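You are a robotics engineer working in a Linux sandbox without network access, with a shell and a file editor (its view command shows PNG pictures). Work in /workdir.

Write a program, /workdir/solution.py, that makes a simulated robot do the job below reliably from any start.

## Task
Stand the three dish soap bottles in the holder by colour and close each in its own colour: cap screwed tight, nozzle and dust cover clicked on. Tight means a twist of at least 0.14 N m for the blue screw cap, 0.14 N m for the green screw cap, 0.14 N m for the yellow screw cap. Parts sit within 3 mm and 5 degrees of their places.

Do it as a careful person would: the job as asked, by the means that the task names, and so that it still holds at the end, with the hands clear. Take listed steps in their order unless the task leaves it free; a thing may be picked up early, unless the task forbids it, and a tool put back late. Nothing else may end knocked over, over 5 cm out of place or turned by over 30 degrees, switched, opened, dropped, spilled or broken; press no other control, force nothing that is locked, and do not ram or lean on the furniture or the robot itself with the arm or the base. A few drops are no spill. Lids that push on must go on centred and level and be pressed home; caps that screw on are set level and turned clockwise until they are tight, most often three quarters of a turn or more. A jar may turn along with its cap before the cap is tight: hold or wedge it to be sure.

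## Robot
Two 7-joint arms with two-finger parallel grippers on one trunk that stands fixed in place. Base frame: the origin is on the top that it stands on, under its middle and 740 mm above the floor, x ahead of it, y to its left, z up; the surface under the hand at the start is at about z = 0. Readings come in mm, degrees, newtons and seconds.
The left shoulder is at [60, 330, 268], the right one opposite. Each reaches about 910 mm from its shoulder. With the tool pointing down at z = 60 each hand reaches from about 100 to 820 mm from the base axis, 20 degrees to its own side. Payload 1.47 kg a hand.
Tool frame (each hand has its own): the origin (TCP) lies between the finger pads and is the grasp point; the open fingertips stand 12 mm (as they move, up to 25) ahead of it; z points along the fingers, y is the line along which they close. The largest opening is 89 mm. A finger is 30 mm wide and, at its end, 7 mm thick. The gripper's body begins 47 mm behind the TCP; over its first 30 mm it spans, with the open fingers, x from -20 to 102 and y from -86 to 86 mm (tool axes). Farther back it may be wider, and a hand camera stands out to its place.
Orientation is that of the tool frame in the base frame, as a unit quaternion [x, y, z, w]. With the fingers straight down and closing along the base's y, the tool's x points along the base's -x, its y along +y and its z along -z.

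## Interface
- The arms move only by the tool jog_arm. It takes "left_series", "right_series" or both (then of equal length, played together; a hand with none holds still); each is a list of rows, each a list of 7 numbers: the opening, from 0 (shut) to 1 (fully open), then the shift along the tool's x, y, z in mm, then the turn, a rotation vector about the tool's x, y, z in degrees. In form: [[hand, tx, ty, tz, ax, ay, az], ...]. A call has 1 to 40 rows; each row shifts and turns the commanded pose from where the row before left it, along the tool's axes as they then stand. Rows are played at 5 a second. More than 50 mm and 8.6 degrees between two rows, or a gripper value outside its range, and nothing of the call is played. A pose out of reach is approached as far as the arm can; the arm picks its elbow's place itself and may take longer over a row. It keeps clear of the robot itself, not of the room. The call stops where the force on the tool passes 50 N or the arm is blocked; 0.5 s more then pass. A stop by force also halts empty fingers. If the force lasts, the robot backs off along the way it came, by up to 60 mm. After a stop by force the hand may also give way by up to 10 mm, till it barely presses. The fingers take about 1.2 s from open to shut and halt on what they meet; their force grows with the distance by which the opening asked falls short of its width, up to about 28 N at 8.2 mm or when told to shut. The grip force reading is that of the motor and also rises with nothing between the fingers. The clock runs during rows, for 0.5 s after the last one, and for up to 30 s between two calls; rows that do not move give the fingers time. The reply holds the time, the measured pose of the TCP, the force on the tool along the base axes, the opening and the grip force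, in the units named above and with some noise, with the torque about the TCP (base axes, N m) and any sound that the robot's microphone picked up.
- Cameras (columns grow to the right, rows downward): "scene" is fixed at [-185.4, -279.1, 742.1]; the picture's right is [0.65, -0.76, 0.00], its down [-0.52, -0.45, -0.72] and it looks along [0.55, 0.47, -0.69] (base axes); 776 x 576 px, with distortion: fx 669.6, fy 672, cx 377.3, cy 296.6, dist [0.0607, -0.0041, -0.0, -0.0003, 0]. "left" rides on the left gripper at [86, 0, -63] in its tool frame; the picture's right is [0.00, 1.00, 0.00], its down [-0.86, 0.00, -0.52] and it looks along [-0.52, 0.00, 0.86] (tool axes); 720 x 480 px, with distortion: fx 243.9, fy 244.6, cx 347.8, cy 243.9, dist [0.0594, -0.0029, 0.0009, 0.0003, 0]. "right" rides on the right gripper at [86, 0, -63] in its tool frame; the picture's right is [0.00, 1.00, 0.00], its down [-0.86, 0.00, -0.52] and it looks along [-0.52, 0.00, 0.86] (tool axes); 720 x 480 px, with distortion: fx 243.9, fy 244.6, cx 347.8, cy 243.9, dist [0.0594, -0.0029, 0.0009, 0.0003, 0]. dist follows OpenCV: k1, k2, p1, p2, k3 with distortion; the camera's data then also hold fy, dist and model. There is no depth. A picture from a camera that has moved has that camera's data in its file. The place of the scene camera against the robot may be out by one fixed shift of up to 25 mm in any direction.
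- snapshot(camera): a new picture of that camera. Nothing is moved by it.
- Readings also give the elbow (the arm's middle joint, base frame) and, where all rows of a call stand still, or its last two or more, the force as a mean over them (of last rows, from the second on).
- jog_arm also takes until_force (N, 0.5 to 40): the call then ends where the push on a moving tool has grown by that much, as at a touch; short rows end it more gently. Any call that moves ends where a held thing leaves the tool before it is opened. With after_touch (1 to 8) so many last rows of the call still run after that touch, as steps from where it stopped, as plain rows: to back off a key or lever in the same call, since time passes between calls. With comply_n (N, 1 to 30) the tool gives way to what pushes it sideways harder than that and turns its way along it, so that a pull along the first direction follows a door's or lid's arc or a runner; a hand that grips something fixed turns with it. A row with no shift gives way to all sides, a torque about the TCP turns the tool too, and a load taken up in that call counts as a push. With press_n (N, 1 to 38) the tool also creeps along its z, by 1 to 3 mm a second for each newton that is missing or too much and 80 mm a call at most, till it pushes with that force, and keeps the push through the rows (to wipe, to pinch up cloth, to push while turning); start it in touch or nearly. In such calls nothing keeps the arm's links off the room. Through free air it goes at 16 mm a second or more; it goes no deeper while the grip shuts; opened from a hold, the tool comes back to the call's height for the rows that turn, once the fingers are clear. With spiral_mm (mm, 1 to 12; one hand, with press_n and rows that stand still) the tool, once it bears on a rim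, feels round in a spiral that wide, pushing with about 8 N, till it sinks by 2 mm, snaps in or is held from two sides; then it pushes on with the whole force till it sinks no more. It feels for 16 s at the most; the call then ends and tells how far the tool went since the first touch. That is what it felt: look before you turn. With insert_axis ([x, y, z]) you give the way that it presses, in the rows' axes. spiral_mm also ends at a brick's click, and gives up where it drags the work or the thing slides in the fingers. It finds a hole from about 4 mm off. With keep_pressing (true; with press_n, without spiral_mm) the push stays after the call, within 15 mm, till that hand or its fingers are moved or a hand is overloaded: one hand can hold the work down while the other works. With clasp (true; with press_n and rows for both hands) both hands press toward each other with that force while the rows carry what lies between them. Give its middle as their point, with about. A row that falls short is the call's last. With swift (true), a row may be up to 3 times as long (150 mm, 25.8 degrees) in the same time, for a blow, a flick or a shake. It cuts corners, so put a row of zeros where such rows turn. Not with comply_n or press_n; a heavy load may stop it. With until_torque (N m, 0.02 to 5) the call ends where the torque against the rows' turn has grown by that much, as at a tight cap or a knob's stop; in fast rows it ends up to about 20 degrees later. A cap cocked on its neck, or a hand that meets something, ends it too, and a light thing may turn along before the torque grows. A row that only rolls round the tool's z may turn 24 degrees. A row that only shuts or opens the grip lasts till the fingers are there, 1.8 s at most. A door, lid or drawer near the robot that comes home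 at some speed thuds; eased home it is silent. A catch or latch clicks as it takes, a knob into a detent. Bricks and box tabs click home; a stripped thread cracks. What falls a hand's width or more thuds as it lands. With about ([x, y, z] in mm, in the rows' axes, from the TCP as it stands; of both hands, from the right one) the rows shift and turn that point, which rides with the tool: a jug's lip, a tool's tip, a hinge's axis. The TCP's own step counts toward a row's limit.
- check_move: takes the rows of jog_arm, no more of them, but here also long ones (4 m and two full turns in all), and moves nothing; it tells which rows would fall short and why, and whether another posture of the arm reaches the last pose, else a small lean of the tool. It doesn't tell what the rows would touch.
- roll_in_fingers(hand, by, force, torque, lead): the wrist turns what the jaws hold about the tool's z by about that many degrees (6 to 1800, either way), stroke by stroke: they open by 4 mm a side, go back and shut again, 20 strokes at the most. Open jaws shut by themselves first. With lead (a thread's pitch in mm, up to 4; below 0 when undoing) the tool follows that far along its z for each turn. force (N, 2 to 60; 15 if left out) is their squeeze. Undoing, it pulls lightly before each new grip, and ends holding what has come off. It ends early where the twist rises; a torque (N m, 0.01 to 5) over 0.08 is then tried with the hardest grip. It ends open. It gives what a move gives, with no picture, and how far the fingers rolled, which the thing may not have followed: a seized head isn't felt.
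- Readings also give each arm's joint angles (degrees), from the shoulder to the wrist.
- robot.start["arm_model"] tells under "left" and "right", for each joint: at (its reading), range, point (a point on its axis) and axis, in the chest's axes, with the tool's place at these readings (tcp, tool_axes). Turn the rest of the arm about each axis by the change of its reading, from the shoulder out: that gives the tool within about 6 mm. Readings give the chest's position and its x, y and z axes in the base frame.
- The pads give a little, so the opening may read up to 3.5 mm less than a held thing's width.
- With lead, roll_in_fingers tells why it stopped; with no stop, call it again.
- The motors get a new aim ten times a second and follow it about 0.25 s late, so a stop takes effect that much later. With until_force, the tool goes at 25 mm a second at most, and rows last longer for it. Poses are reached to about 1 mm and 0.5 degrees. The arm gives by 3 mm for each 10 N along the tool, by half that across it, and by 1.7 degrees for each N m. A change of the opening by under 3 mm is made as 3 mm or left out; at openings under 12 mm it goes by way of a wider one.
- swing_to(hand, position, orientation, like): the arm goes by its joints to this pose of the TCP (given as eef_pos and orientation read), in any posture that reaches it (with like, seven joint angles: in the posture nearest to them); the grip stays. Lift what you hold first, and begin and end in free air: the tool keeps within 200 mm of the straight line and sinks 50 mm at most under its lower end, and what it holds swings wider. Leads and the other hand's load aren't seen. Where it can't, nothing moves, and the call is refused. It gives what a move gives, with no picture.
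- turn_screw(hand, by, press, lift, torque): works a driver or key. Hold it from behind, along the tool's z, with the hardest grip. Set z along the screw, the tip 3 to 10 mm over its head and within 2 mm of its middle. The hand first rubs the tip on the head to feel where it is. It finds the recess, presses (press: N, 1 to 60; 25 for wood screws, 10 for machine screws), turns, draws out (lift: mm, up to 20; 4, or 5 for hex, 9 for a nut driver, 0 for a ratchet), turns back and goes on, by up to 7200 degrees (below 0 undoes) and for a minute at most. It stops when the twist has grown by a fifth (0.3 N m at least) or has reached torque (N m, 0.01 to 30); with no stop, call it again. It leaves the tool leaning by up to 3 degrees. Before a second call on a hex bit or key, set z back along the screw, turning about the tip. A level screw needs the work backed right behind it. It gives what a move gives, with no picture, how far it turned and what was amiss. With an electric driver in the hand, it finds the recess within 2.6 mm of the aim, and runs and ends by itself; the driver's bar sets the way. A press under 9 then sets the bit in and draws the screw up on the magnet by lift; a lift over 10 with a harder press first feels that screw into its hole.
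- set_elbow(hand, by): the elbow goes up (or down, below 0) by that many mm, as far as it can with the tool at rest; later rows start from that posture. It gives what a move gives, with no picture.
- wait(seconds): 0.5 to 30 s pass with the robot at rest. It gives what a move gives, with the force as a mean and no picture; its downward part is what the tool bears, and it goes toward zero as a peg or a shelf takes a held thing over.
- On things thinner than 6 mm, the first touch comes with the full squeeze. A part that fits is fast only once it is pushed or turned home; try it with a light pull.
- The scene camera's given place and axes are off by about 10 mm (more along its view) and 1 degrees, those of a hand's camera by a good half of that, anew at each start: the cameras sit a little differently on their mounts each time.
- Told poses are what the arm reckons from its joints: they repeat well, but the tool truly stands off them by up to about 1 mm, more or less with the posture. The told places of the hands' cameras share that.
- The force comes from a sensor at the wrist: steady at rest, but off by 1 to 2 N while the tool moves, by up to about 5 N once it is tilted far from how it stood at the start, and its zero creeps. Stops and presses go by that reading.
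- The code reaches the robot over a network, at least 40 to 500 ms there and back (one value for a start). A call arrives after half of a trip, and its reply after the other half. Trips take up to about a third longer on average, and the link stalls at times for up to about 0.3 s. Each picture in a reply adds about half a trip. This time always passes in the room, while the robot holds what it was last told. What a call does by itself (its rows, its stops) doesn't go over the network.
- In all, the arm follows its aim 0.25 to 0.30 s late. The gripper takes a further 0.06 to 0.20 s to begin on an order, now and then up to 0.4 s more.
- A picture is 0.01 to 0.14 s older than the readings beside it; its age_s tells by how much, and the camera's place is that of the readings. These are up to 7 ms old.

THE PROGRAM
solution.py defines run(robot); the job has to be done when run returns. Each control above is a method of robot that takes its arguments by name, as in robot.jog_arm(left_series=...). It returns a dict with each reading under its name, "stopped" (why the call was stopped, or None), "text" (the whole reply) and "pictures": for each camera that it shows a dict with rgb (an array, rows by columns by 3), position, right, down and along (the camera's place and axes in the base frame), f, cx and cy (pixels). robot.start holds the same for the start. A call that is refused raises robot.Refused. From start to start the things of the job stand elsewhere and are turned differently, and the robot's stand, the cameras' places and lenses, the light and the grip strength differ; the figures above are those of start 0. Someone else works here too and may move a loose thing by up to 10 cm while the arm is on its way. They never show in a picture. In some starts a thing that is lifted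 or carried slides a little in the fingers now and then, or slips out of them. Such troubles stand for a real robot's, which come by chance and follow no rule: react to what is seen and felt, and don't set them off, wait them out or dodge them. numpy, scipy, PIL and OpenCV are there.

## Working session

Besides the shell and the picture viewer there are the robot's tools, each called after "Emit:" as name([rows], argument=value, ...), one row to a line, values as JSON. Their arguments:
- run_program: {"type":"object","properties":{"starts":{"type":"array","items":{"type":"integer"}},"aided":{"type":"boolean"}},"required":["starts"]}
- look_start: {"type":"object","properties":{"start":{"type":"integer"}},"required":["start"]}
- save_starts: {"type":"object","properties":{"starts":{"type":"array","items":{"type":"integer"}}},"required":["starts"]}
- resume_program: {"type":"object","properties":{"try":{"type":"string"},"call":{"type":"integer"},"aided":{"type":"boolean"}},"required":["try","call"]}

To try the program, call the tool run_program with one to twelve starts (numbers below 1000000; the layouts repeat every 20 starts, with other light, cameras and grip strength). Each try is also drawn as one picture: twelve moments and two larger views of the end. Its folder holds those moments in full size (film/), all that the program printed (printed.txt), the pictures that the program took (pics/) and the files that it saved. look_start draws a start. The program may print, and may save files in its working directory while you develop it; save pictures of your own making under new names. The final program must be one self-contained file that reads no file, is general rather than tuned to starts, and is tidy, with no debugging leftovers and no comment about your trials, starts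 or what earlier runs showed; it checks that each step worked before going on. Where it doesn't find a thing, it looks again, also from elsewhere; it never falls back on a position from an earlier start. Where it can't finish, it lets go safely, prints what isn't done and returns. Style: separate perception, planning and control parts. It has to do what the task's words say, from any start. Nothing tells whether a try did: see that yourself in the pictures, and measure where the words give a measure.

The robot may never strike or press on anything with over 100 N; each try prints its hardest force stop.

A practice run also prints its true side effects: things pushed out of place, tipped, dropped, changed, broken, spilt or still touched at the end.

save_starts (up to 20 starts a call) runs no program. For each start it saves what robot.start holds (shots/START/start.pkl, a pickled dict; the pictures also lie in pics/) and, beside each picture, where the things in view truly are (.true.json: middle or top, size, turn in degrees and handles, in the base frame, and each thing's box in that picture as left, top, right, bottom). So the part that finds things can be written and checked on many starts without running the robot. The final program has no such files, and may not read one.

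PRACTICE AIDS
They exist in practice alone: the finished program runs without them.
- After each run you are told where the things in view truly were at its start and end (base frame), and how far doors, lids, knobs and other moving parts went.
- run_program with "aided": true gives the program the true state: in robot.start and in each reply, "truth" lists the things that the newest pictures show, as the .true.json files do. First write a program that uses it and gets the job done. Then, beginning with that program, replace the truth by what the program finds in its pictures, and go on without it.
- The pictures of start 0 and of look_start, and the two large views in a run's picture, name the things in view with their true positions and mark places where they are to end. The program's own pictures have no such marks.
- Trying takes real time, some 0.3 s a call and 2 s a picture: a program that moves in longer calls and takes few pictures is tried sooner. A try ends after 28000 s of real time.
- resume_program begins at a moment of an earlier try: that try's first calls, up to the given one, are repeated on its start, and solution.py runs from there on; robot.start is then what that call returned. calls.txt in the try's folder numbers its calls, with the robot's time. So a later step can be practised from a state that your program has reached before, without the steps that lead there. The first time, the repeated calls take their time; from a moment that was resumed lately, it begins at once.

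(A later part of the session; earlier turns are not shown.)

```bash
cd /workdir && cat build.sh && wc -l src/* && cat src/a_head.py src/b_perception.py
```

```text
#!/bin/bash
cd /workdir
if [ "$1" = final ]; then cat src/[a-e]_*.py | grep -v '# dev$' > solution.py; else cat src/[a-e]_*.py dev/debug.py > solution.py; fi
python3 -m py_compile solution.py && wc -l solution.py
  205 src/a_head.py
  430 src/b_perception.py
  403 src/c_planning.py
  183 src/d_arm.py
  443 src/e_job.py
 1664 total
"""Stand three dish soap bottles in their holder and close each with cap, nozzle and dust cover.

Lengths are in mm, angles in degrees, forces in N, and places in the robot's base frame.
"""
from collections import Counter, namedtuple
from contextlib import suppress
from functools import cache, cached_property
from itertools import permutations, product

import cv2
import numpy as np
from scipy.optimize import least_squares
from scipy.spatial import cKDTree
from scipy.spatial.transform import Rotation


# ---------------------------------------------------------------------------------------------
# Shapes of the things and of the robot
# ---------------------------------------------------------------------------------------------

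def turn(axis, degrees):
    """The rotation about the y or z axis."""
    cos, sin = np.cos(np.radians(degrees)), np.sin(np.radians(degrees))
    if axis == "y":
        return np.array([[cos, 0, sin], [0, 1, 0], [-sin, 0, cos]])
    return np.array([[cos, -sin, 0], [sin, cos, 0], [0, 0, 1]])


def unit(vector):
    return vector / max(np.linalg.norm(vector), 1e-9)


def arccos(cosine):
    return np.degrees(np.arccos(np.clip(cosine, -1, 1)))


def bearing(vector):
    return np.degrees(np.arctan2(vector[1], vector[0]))


def wrap(degrees, period=360.0):
    return (degrees + period / 2) % period - period / 2


def block(xs, ys, zs):
    return np.stack(np.meshgrid(xs, ys, zs, indexing="ij"), -1).reshape(-1, 3).astype(float)


def disc(radius):
    square = block(*[np.linspace(-radius, radius, 11)] * 2, [0])
    return square[np.linalg.norm(square, axis=1) <= radius]


def rings(*profile, stretch=1.0, squareness=2.0):
    """Points of a body made of level rings, each given as (radius, height)."""
    angles = np.linspace(0, 2 * np.pi, 32, endpoint=False)
    ring = np.stack([np.cos(angles), np.sin(angles)], 1)
    ring = np.sign(ring) * np.abs(ring) ** (2 / squareness) * [stretch, 1]
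    return np.concatenate([np.c_[r * ring, np.full(len(ring), z)] for r, z in profile])


def column(radius, low, high, **form):
    return rings(*[(radius, z) for z in np.linspace(low, high, int((high - low) / 10) + 2)], **form)


COLOURS = ("blue", "green", "yellow")
SIDES = {"left": 1, "right": -1}

# The parts in the order of assembly. Over a part's foot, "side" is the height of its straight side
# and "grip" that at which the pads hold it. "play" is how much wider the fingers open for it, "seat"
# the height of its foot when fitted, "settles" the tilt from which it drops onto its foot, and "lies"
# the tilts at which it rests when fallen.
Part = namedtuple("Part", "name width height side grip play seat settles lies")
PARTS = {
    "bottle": Part("bottle", 36, 138, 105, 96, 26, 8, 6, (90,)),
    "cap": Part("screw cap", 31, 36, 18, 17, 18, 130, 35, (90, 121)),
    "nozzle": Part("nozzle", 17, 17, 17, 16, 18, 152, 24, (90,)),
    "cover": Part("dust cover", 26, 25, 25, 19.5, 18, 149, 22, (90,)),
}
NAMES = list(product(PARTS, COLOURS))
POCKET_PITCH, HOLDER_HEIGHT = 84.5, 40
CAP_TORQUE, CAP_LEAD = 0.2, 3

# The coloured part of each thing as convex pieces, with the origin under its middle.
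SHAPES = {
    "holder": [block((-30, 30), (-125, 125), (1.3, 40)), block((-30, 30), (-140, 140), (1.3, 8))],
    "bottle": [rings((16.3, 3), (17.0, 6), (17.0, 100), stretch=1.59, squareness=4.5)],
    "cap": [rings((15.2, 0.6), (15.2, 18)), rings((11, 10), (11, 21.5)),
            rings((5.1, 10), (5.1, 35.5))],
    "nozzle": [rings((8.3, 0.6), (8.3, 17))],
    "cover": [rings((12.2, 0.2), (12.2, 24.4))],
}

# Points all over each thing, which the hand has to keep clear of.
BODIES = {
    "holder": np.r_[block(np.linspace(-30, 30, 11), np.linspace(-125, 125, 41), (0, 13, 27, 40)),
                    block(np.linspace(-30, 30, 11), (-140, -132, 132, 140), (0, 10))],
    "bottle": np.r_[column(18, 0, 112, stretch=1.56, squareness=4.5), column(14, 120, 138)],
    "cap": np.r_[column(15.5, 0, 18), column(11, 21, 22), column(5, 28, 36)],
    "nozzle": column(8.5, 0, 17),
    "cover": column(13, 0, 25),
}

# What tells the ends of a part apart: the shade in an open foot, or the white label under a bottle's
# neck. "faces" holds the points and the outward normal of each patch, "least" the least strength that
# counts, and "length" that of the coloured part.
Mark = namedtuple("Mark", "faces least length")
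MARKS = {
    "bottle": Mark([(block(np.linspace(-16, 16, 9), [18 * s], np.linspace(66, 88, 12)), (0, s, 0))
                    for s in (-1, 1)], 0.4, 113),
    "nozzle": Mark([(disc(6.8), (0, 0, -1))], 0.33, 17),
    "cover": Mark([(disc(9.5), (0, 0, -1))], 0.07, 25),
}

SHOULDERS = {side: np.array([60.0, 330.0 * sign, 268.0]) for side, sign in SIDES.items()}
UPPER_ARM, FOREARM, WRIST_OFFSET, HAND_LENGTH = 297.7, 351.2, 76.0, 247.0
# The angles by which the axes of the links' own joints miss the elbow.
UPPER_ARM_CRANK, FOREARM_CRANK = 10.15, 12.75
COLUMN_RADIUS, FOREARM_RADIUS, WRIST_RADIUS = 70, 55, 85
FULL_OPENING, CAMERA_OFFSET = 88.8, (86, 0, -63)
WRIST_BLOCKS = [((-49, 49), (-52, 52), (-150, -77)), ((-46, 46), (-46, 46), (-330, -150)),
                ((20, 108), (-25, 25), (-150, -47))]


def tip_reach(opening):
    """How far the fingertips stand ahead of the TCP; the fingers swing on 55 mm links."""
    return np.sqrt(55.0 ** 2 - (opening / 2 - 9.0) ** 2) - 30.3


def hand_blocks(opening):
    """The gripper's front and its fingers as boxes (x, y and z ranges) in the tool frame."""
    tip, half = tip_reach(opening), opening / 2
    blocks = [((-22, 22), (-50, 50), (-150, -47))]
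    for s in (-1, 1):
        blocks += [((-15, 15), (s * half, s * (half + 8)), (tip - 62, tip)),
                   ((-15, 15), (s * half, s * (half + 14)), (tip - 62, tip - 20)),
                   ((-18, 18), (s * half, s * (half + 26)), (-80, tip - 45)),
                   ((-18, 18), (s * half, s * (half + 42)), (-110, -47))]
    return blocks


def tool_axes(yaw, lean=0.0):
    """Fingers down; at yaw 0 the camera is on the robot's side, and a lean over 0 raises it."""
    return turn("z", yaw) @ np.diag([-1.0, 1.0, -1.0]) @ turn("y", lean)


class Thing:
    def __init__(self, kind, colour, position, axes=np.eye(3)):
        self.kind, self.colour = kind, colour
        self.position, self.axes = np.array(position, float), axes

    @property
    def name(self):
        return self.kind, self.colour

    @property
    def yaw(self):
        return np.degrees(np.arctan2(-self.axes[0, 1], self.axes[1, 1]))

    @property
    def is_upright(self):
        return self.axes[2, 2] > 0.9

    @property
    def middle(self):
        return self.place((0, 0, PARTS[self.kind].height / 2))

    @property
    def is_round(self):
        return self.kind != "bottle" and abs(self.axes[2, 2]) > 0.9

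    def place(self, points):
        return np.asarray(points, float) @ self.axes.T + self.position

    def pieces(self):
        return [self.place(piece) for piece in SHAPES[self.kind]]

    def body(self):
        return self.place(BODIES[self.kind])

    def carried(self, position=np.zeros(3), axes=np.eye(3)):
        """This thing, given in a frame with that pose, in the outer frame."""
        return Thing(self.kind, self.colour, position + axes @ self.position, axes @ self.axes)

    def relative_to(self, position, axes):
        return self.carried(-axes.T @ position, axes.T)


def resting(kind, colour, spot, axes=np.eye(3)):
    """A thing that rests on the table with these axes and its middle over that spot."""
    thing = Thing(kind, colour, (0, 0, 0), axes)
    thing.position = np.r_[spot[:2] - thing.middle[:2], -thing.body()[:, 2].min()]
    return thing


def is_supported(thing, holder):
    """Whether the thing is on the holder if it is over that, and on the table if it isn't."""
    over = (np.abs(thing.relative_to(holder.position, holder.axes).middle[:2]) < (30, 125)).all()
    return over == (thing.body()[:, 2].min() > 4)


def is_apart(thing, others, distance=12):
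    """Whether the thing's middle is at least that far from those of the other parts."""
    return all(other.kind == "holder" or np.linalg.norm(thing.middle - other.middle) > distance
               for other in others)


# ---------------------------------------------------------------------------------------------
# Perception
# ---------------------------------------------------------------------------------------------

HUES = {"wood": (8, 35), "yellow": (33, 70), "green": (90, 165), "blue": (185, 250)}
TINTS = {"wood": (1, 0, -1), "yellow": (0.4, 0.6, -1), "green": (-0.6, 1, -0.4), "blue": (-1, 0, 1)}
BOTTLE_SHOULDER = 92


class Camera:
    """A hand camera: its told place on the tool, and the error of that place once measured."""

    def __init__(self, picture, hand_position, hand_axes):
        position, axes = told_pose(picture)
        self.offset = hand_axes.T @ (position - hand_position)
        self.axes = hand_axes.T @ axes
        self.correct(np.zeros(6))

    def correct(self, error):
        self.error = np.array(error, float)
        self.twist = Rotation.from_rotvec(error[3:], degrees=True).as_matrix()


def told_pose(picture):
    u, _, vt = np.linalg.svd(np.stack([picture[k] for k in ("right", "down", "along")], 1))
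    return np.array(picture["position"], float), u @ vt


def sample(image, pixels, mode=cv2.INTER_LINEAR):
    pixels = np.asarray(pixels, np.float32)
    if not pixels.size:
        return np.zeros(pixels.shape[:-1], image.dtype)
    return cv2.remap(image, pixels[..., 0], pixels[..., 1], mode)


class View:
    """One picture of a hand camera, with the geometry to measure in it."""

    def __init__(self, picture, camera, opening):
        self.rgb, self.camera, self.opening = picture["rgb"], camera, opening
        self.told_position, self.told_axes = told_pose(picture)
        self.tool_axes = self.told_axes @ camera.axes.T
        self.tool_position = self.told_position - self.tool_axes @ camera.offset
        self.focal = np.array([picture["f"], picture.get("fy", picture["f"])])
        self.centre = np.array([picture["cx"], picture["cy"]])
        self.lens = np.array(picture.get("dist", np.zeros(5)), float)
        self.size = np.array(self.rgb.shape[1::-1])
        self.tint, self.purity, self.mask = map(cache, (self.tint, self.purity, self.mask))

    @property
    def position(self):
        return self.told_position + self.told_axes @ self.camera.error[:3]

    @property
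    def axes(self):
        return self.told_axes @ self.camera.twist

    def pinhole(self, points):
        local = (np.asarray(points, float) - self.position) @ self.axes
        return local[..., :2] / np.maximum(local[..., 2:], 1.0)

    def distort(self, flat):
        x, y = flat[..., 0], flat[..., 1]
        k1, k2, p1, p2, k3 = self.lens
        r2 = np.minimum(x * x + y * y, 9.0)
        gain = 1 + r2 * (k1 + r2 * (k2 + r2 * k3))
        return np.stack([x * gain + 2 * p1 * x * y + p2 * (r2 + 2 * x * x),
                         y * gain + 2 * p2 * x * y + p1 * (r2 + 2 * y * y)], -1)

    def project(self, points):
        return self.distort(self.pinhole(points)) * self.focal + self.centre

    def on_level(self, pixels, height):
        """Where the rays through these pixels meet a level plane."""
        wanted = (np.asarray(pixels, float) - self.centre) / self.focal
        flat = wanted.copy()
        for _ in range(12):
            flat += 0.8 * (wanted - self.distort(flat))
        rays = np.concatenate([flat, np.ones_like(flat[..., :1])], -1) @ self.axes.T
        return self.position + rays * (height - self.position[2]) / np.minimum(rays[..., 2:], -1e-3)

    def shows(self, points, border=4):
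        """Which points lie in the picture and not behind the hand."""
        pixels = self.project(points)
        clear = ((pixels > border) & (pixels < self.size - 1 - border)).all(-1)
        eye = (self.position - self.tool_position) @ self.tool_axes
        rays = (points - self.position) @ self.tool_axes + 1e-9
        for ranges in hand_blocks(self.opening):
            low, high = (np.array(ranges, float).T - eye)[:, None] / rays.reshape(-1, 3)
            enter, leave = np.minimum(low, high).max(1), np.maximum(low, high).min(1)
            clear &= ((enter > leave) | (enter > 1) | (leave < 0)).reshape(clear.shape)
        return clear

    @cached_property
    def balanced(self):
        """The picture with its commonest grey, that of the table, scaled to one."""
        image = cv2.GaussianBlur(self.rgb.astype(np.float32), (0, 0), 0.7)
        spots = image[:self.size[1] * 2 // 3:4, ::4].reshape(-1, 3)
        high, low = spots.max(1), spots.min(1)
        grey = spots[(high - low < 0.3 * high) & (high > 30)]
        return image / np.median(grey if len(grey) else spots + 1, 0)

    @cached_property
    def hsv(self):
        return cv2.split(cv2.cvtColor(self.balanced, cv2.COLOR_RGB2HSV))

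    def tint(self, colour):
        return self.balanced @ np.array(TINTS[colour], np.float32)

    def purity(self, colour):
        """The saturation where the hue is about that colour's, and zero elsewhere."""
        hue, saturation, value = self.hsv
        low, high = HUES[colour]
        return saturation * value / (value + 0.1) * ((hue > low) & (hue < high))

    def mask(self, colour):
        return (self.purity(colour) > 0.27).astype(np.uint8)


def outline(view, thing):
    """Points on a thing's silhouette (in its own frame), their pixels and outward normals."""
    pieces = thing.pieces()
    flats = [(view.pinhole(piece) * view.focal).astype(np.float32) for piece in pieces]
    hulls = [cv2.convexHull(flat, returnPoints=False)[:, 0] for flat in flats]
    points, tangents = [], []
    for k, (corners, flat, hull) in enumerate(zip(SHAPES[thing.kind], flats, hulls)):
        following = np.roll(hull, -1)
        run = np.r_[0, np.cumsum(np.linalg.norm(flat[following] - flat[hull], axis=1))]
        count = int(np.clip(run[-1] / 2, 24, 300))
        at = (np.arange(count) + 0.5) * run[-1] / count
        edge = np.clip(np.searchsorted(run, at) - 1, 0, len(hull) - 1)
        share = ((at - run[edge]) / np.maximum(run[edge + 1] - run[edge], 1e-9))[:, None]
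        a, b = hull[edge], following[edge]
        spots = flat[a] + (flat[b] - flat[a]) * share
        outside = np.ones(count, bool)
        for m in set(range(len(pieces))) - {k}:
            polygon = flats[m][hulls[m]]
            normals = right_normals(np.roll(polygon, -1, 0) - polygon)
            beyond = (spots @ normals.T - (polygon * normals).sum(1)).max(1)
            outside &= beyond > (-0.01 if k < m else 0.3)
        points.append((corners[a] + (corners[b] - corners[a]) * share)[outside])
< truncated lines 360-362 >
...OULDER
    points, tangents = points[vivid], tangents[vivid]
    pixels = view.project(thing.place(points))
    return points, pixels, right_normals(view.project(thing.place(points + tangents / 1e3)) - pixels)


def right_normals(steps):
    lengths = np.maximum(np.linalg.norm(steps, axis=1, keepdims=True), 1e-12)
    return steps[:, ::-1] * [1, -1] / lengths


def colour_edges(view, colour, pixels, normals, reach):
    """How far along each normal the colour ends, and whether it does so within reach."""
    steps = np.arange(-reach - 3.5, reach + 3.6, 0.5)
    lines = pixels[:, None] + normals[:, None] * steps[:, None]
    tint, purity = sample(view.tint(colour), lines), sample(view.purity(colour), lines)
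    drop = tint[:, :-4] + tint[:, 1:-3] - tint[:, 3:-1] - tint[:, 4:]
    before, here, after = drop[:, 3:-5], drop[:, 4:-4], drop[:, 5:-3]
    inner, outer = np.maximum(purity[:, :-12], purity[:, 2:-10]), purity[:, 12:]
    valid = (inner > 0.17) & (outer < 0.62 * inner) & (here >= np.maximum(before, after))
    steps = steps[6:-6]
    best = np.arange(len(pixels)), np.argmax(here * valid * (1 - np.abs(steps) / (2 * reach + 4)), 1)
    before, here, after = before[best], here[best], after[best]
    shift = steps[best[1]] + 0.25 * (before - after) / np.minimum(before - 2 * here + after, -1e-6)
    return shift, valid[best] & (here > 0.05)


def fit_outline(views, thing, guess, spread, apply, reaches):
    """Adjusts the values that apply() sets until the thing's outline lies on its colour edges."""
    values = guess = np.array(guess, float)
    for reach in reaches:
        apply(values)
        targets = []
        for view in views:
            points, pixels, normals = outline(view, thing)
            shift, found = colour_edges(view, thing.colour, pixels, normals, reach)
            found &= view.shows(thing.place(points))
            targets.append((view, points[found], normals[found],
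                            ((pixels * normals).sum(1) + shift)[found]))

        def misfit(trial):
            apply(trial)
            gaps = [(view.project(thing.place(points)) * normals).sum(1) - edge
                    for view, points, normals, edge in targets]
            return np.concatenate(gaps + [(trial - guess) / spread])

        values = least_squares(misfit, values, loss="cauchy", f_scale=max(0.4, reach / 4),
                               x_scale="jac", max_nfev=8).x
    apply(values)


def agreement(view, thing):
    """The share of the thing's outline that is in sight, and of that the share on a colour edge."""
    points, pixels, normals = outline(view, thing)
    in_sight = view.shows(thing.place(points))
    shift, found = colour_edges(view, thing.colour, pixels, normals, 3)
    matches = found & in_sight & (np.abs(shift) < (2.5 if thing.kind == "bottle" else 1.3))
    return in_sight.sum() / max(len(points), 1), matches.sum() / max(in_sight.sum(), 1)


def find_holder(view):
    """A rough pose of the holder, from matching its top face in a picture seen from above."""
    cell = 2.5
    xs, ys = np.arange(100, 700, cell), np.arange(-400, 400, cell)
    wood = view.tint("wood") * view.mask("wood")
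    u, v = np.meshgrid(*[np.arange(-60, 61) * cell] * 2, indexing="ij")
    best = (0.0, None)
    for height in (20, 40, 60):
        top = sample(wood, view.project(block(xs, ys, [height]).reshape(len(xs), len(ys), 3)))
        for yaw in range(-90, 90, 3):
            cos, sin = np.cos(np.radians(yaw)), np.sin(np.radians(yaw))
            across, along = np.abs(u * cos + v * sin), np.abs(v * cos - u * sin)
            face = (across < 30) & (along < 125)
            pockets = (across < 20) & (along < 120) & (np.abs(wrap(along, 84.0)) < 30)
            pattern = (face - 0.75 * pockets).astype(np.float32)
            scores = cv2.matchTemplate(top, pattern, cv2.TM_CCOEFF_NORMED)
            scores *= cv2.boxFilter(top, -1, (21, 21))[60:-60, 60:-60] > 0.05
            _, score, _, (j, i) = cv2.minMaxLoc(scores)
            if score > best[0]:
                best = (score, Thing("holder", "wood", (xs[i + 60], ys[j + 60], 0),
                                     turn("z", yaw)))
    return best[1] if best[0] > 0.5 else None


def calibrate(camera, views, holder):
    """Finds the camera's true place on the tool together with the holder's pose."""
    def apply(values):
        holder.position[:2], holder.axes = values[:2], turn("z", values[2])
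        camera.correct(values[3:])

    guess = np.r_[holder.position[:2], holder.yaw, camera.error]
    fit_outline(views, holder, guess, [30, 30, 10, 8, 8, 15, 1, 1, 1], apply, (18, 12, 8, 4, 2, 2))
    return np.median([agreement(view, holder)[1] for view in views])


def refine(views, thing, reaches=(6, 3, 2), spread=10.0):
    """Slides a thing level (and turns it, unless it is round) onto its colour edges."""
    middle, start = thing.middle, thing.carried(-thing.middle)

    def apply(values):
        moved = start.carried(middle + [values[0], values[1], 0],
                              turn("z", 0 if thing.is_round else values[2]))
        thing.position, thing.axes = moved.position, moved.axes

    fit_outline(views, thing, np.zeros(3), [spread, spread, 30], apply, reaches)
    return thing


def prop_up(views, thing):
    """A lying thing with one end raised, as if on something, where that fits the views better."""
    propped, start = thing.carried(), thing.carried(-thing.middle)
    heading = turn("z", bearing(thing.axes[:, 2]))

    def apply(values):
        moved = start.carried(thing.middle + values[:3],
                              turn("z", values[3]) @ heading @ turn("y", values[4]) @ heading.T)
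        propped.position, propped.axes = moved.position, moved.axes

    fit_outline(views, propped, np.zeros(5), [10, 10, 10, 30, 15], apply, (12, 10, 6, 3, 2))
    log("prop", propped.middle, arccos(propped.axes[2, 2]).round(), np.round([evidence(views, propped), evidence(views, thing)], 2).tolist())  # dev
    return propped if evidence(views, propped) > 1.15 * evidence(views, thing) else thing


def contrast(view, thing):
    """How much more of the thing's colour lies just inside its silhouette than just outside."""
    corners = view.project(np.concatenate(thing.pieces())).astype(np.float32)
    hull = cv2.convexHull(corners)[:, 0]
    if (hull.min(0) < 0).any() or (hull.max(0) > view.size).any():
        return 0.0
    run = np.r_[0, np.cumsum(np.linalg.norm(np.roll(hull, -1, 0) - hull, axis=1))]
    at = np.linspace(0, run[-1], 40, endpoint=False)
    rim = np.stack([np.interp(at, run, np.r_[column, column[0]]) for column in hull.T], 1)
    middle = rim.mean(0)
    inside, outside = sample(view.mask(thing.colour), middle + (rim - middle) * [[[0.7]], [[1.3]]],
                             cv2.INTER_NEAREST).mean(1)
    return inside - outside


def ways_to_rest(kind, colour, fallen):
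    """A thing standing on the table, and if it may have fallen, lying or raised on the holder."""
    attitudes = [turn("z", yaw) for yaw in (range(0, 180, 30) if kind == "bottle" else (0,))]
    if not fallen:
        return [Thing(kind, colour, np.zeros(3), axes) for axes in attitudes]
    pocketed = [Thing(kind, colour, (0, 0, PARTS["bottle"].seat), axes) for axes in attitudes]
    attitudes += [turn("z", yaw) @ turn("y", tilt) @ turn("z", spin) for yaw, tilt, spin in product(
        range(0, 180 if kind in MARKS else 360, 30), PARTS[kind].lies,
        (0, 90) if kind == "bottle" else (0,))]
    return pocketed + [resting(kind, colour, np.zeros(2), axes).carried((0, 0, level))
                       for axes, level in product(attitudes, (0, HOLDER_HEIGHT))]


def patches(view, colour):
    """The middle and the area of each patch of that colour, in pixels."""
    for contour in cv2.findContours(view.mask(colour), cv2.RETR_EXTERNAL, cv2.CHAIN_APPROX_NONE)[0]:
        moments = cv2.moments(cv2.convexHull(contour))
        if moments["m00"] >= 20:
            yield np.array([moments["m10"], moments["m01"]]) / moments["m00"], moments["m00"]


def candidates(view, kind, colour, fallen):
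    """Things of that kind at rest that would be as large as a patch of that colour."""
    found = list(patches(view, colour))
    for model in ways_to_rest(kind, colour, fallen):
        middle = model.place((0, 0, 0.45 * np.concatenate(SHAPES[kind])[:, 2].max()))
        for pixel, area in found:
            thing = model.carried(view.on_level(pixel, middle[2]) - middle)
            corners = view.project(np.concatenate(thing.pieces())).astype(np.float32)
            ratio = area / max(cv2.contourArea(cv2.convexHull(corners)), 1)
            if 0.5 < ratio < 1.7 and np.linalg.norm(thing.position) < 800:
                yield thing


def alike(thing, other, distance):
    """Whether two guesses put a thing at the same place and in much the same attitude."""
    return (np.linalg.norm(thing.middle - other.middle) < distance
            and thing.axes[:, 2] @ other.axes[:, 2] > 0.87
            and abs(thing.axes[2, 0] - other.axes[2, 0]) < 0.5)


def evidence(views, thing):
    """Adds up, over the views, how well the thing's outline is seen."""
    scores = [agreement(view, thing) for view in views]
    return sum(max(0.0, 2 * share - 1) for in_sight, share in scores if in_sight > 0.6)


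def is_gone(views, thing):
    """Whether the views that have the thing's place in sight show no such thing there."""
    seen = refine(views, thing.carried(), (4, 3, 2), 2.0)
    shares = [share for in_sight, share in (agreement(view, seen) for view in views) if in_sight > 0.6]
    return bool(shares) and (max(shares) < 0.6 or np.linalg.norm(seen.middle - thing.middle) > 5)


def find_thing(views, name, allowed=lambda thing: True, fallen=False):
    """The best match for a thing at an allowed place, as (evidence, thing)."""
    (kind, colour), guesses = name, []
    for view in views:
        guesses += [thing for thing in candidates(view, kind, colour, fallen)
                    if allowed(thing) and not any(alike(thing, other, 2) for other in guesses)]
    guesses.sort(key=lambda thing: -sum(max(0, contrast(view, thing)) ** 2 for view in views))
    tried = []
    for thing in guesses:
        if len(tried) < (8 if fallen else 3) and not any(alike(thing, other, 15) for other in tried):
            tried.append(refine(views, thing, (10, 6, 3, 2) if kind == "bottle" else (4, 3, 2)))
    return max(((evidence(views, thing), thing) for thing in tried if allowed(thing)),
               key=lambda entry: entry[0], default=(0.0, None))


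def mark_strength(views, thing):
    """How white a bottle's label looks, or how shaded an open foot, in the views that face it."""
    mark, strengths = MARKS[thing.kind], []
    for view, (points, normal) in product(views, mark.faces):
        points = thing.place(points)
        if (unit(view.position - points.mean(0)) @ thing.axes @ normal > 0.45
                and view.shows(points).all() and agreement(view, thing)[1] > 0.6):
            value, tint, purity = (sample(image, view.project(points[None]))[0] for image in (
                view.hsv[2], view.tint(thing.colour), view.purity(thing.colour)))
            shade = 1 - np.percentile(value, 15) / np.median(value[tint >= np.percentile(tint, 75)])
            strengths.append(np.mean(purity < 0.2) if thing.kind == "bottle" else shade)
    log("marks", np.round(100 * np.array(strengths)))  # dev
    return np.mean(strengths or mark.least)


def right_way_round(views, thing):
    """The thing as it is or end over end, where its outline doesn't tell which."""
    if thing.kind not in MARKS:
        return thing
    flipped = Thing(*thing.name, thing.place((0, 0, MARKS[thing.kind].length)),
                    thing.axes @ turn("y", 180))
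    return max(thing, refine(views, flipped), key=lambda each: mark_strength(views, each))


def read_labels(views, holder):
    """The place of each colour's pocket along the holder, from the labels on its sides."""
    places = POCKET_PITCH * np.array([-1, 0, 1])
    amounts = {}
    for colour, place in product(COLOURS, places):
        amounts[colour, place] = 0.0
        for view, side in product(views, (-30, 30)):
            label = holder.place(block([side], place + np.arange(-24, 25, 2), np.arange(10, 36, 2)))
            if side * (view.position - label[0]) @ holder.axes[:, 0] > 0:
                amounts[colour, place] += sample(view.mask(colour), view.project(label[None])).mean()
    return dict(max((list(zip(COLOURS, order)) for order in permutations(places)),
                    key=lambda pairs: sum(np.sqrt(amounts[pair]) for pair in pairs)))


def not_table(view):
    """Which pixels differ from the bare table, in tone or by an edge."""
    red, green, blue = cv2.split(cv2.GaussianBlur(np.log(view.balanced + 0.02), (0, 0), 1.0))
    tone = np.dstack([(red + green + blue) / 0.8, (red - blue) / 0.06,
                      (green - (red + blue) / 2) / 0.06])
    u, v = np.meshgrid(np.linspace(-1, 1, view.size[0]), np.linspace(-1, 1, view.size[1]))
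    terms = np.dstack([np.ones_like(u), u, v, u * u, u * v, v * v])
    spots = block(np.arange(100, 450, 5), np.arange(-350, 350, 5), [0])
    columns, rows = view.project(spots[view.shows(spots)]).astype(int).T
    known, tones = terms[rows, columns], tone[rows, columns]
    smooth = np.r_[[np.median(tones, 0)], np.zeros((5, 3))]
    for _ in range(4):
        near = np.abs(tones - known @ smooth).max(1) < 1
        smooth = np.linalg.solve(known[near].T @ known[near] + np.diag([1.0] + [20] * 5),
                                 known[near].T @ tones[near])
    edges = cv2.morphologyEx(tone[..., 0], cv2.MORPH_GRADIENT, np.ones((5, 5))) > 0.33
    differs = (edges | (np.abs(tone - terms @ smooth).max(2) > 1)).astype(np.uint8)
    return cv2.morphologyEx(differs, cv2.MORPH_CLOSE, np.ones((9, 9)))


def find_clutter(views, things):
    """Spots of the table that are covered by something other than the given things."""
    spots = block(np.arange(-60, 700, 8), np.arange(-520, 520, 8), [12])
    covered, seen = np.zeros((2, len(spots)))
    for view in views:
        hidden = np.zeros(view.size[::-1], np.uint8)
        for thing in things:
            hull = cv2.convexHull(view.project(thing.body()).astype(np.int32))
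            cv2.fillConvexPoly(hidden, hull, 1)
        pixels = view.project(spots[None])
        hidden = sample(cv2.dilate(hidden, np.ones((13, 13))), pixels, cv2.INTER_NEAREST)[0]
        in_sight = view.shows(spots) & (hidden == 0)
        seen += in_sight
        covered += in_sight & (sample(not_table(view), pixels, cv2.INTER_NEAREST)[0] > 0)
    spots = spots[covered > 0.75 * seen, :2]
    for thing in things:
        body = thing.body()
        shadow = 16 + 0.1 * body[:, 2].max()
        spots = spots[cKDTree(body[:, :2]).query(spots)[0] > shadow]
    return spots[cKDTree(spots).query_ball_point(spots, 17, return_length=True) > 3]
```

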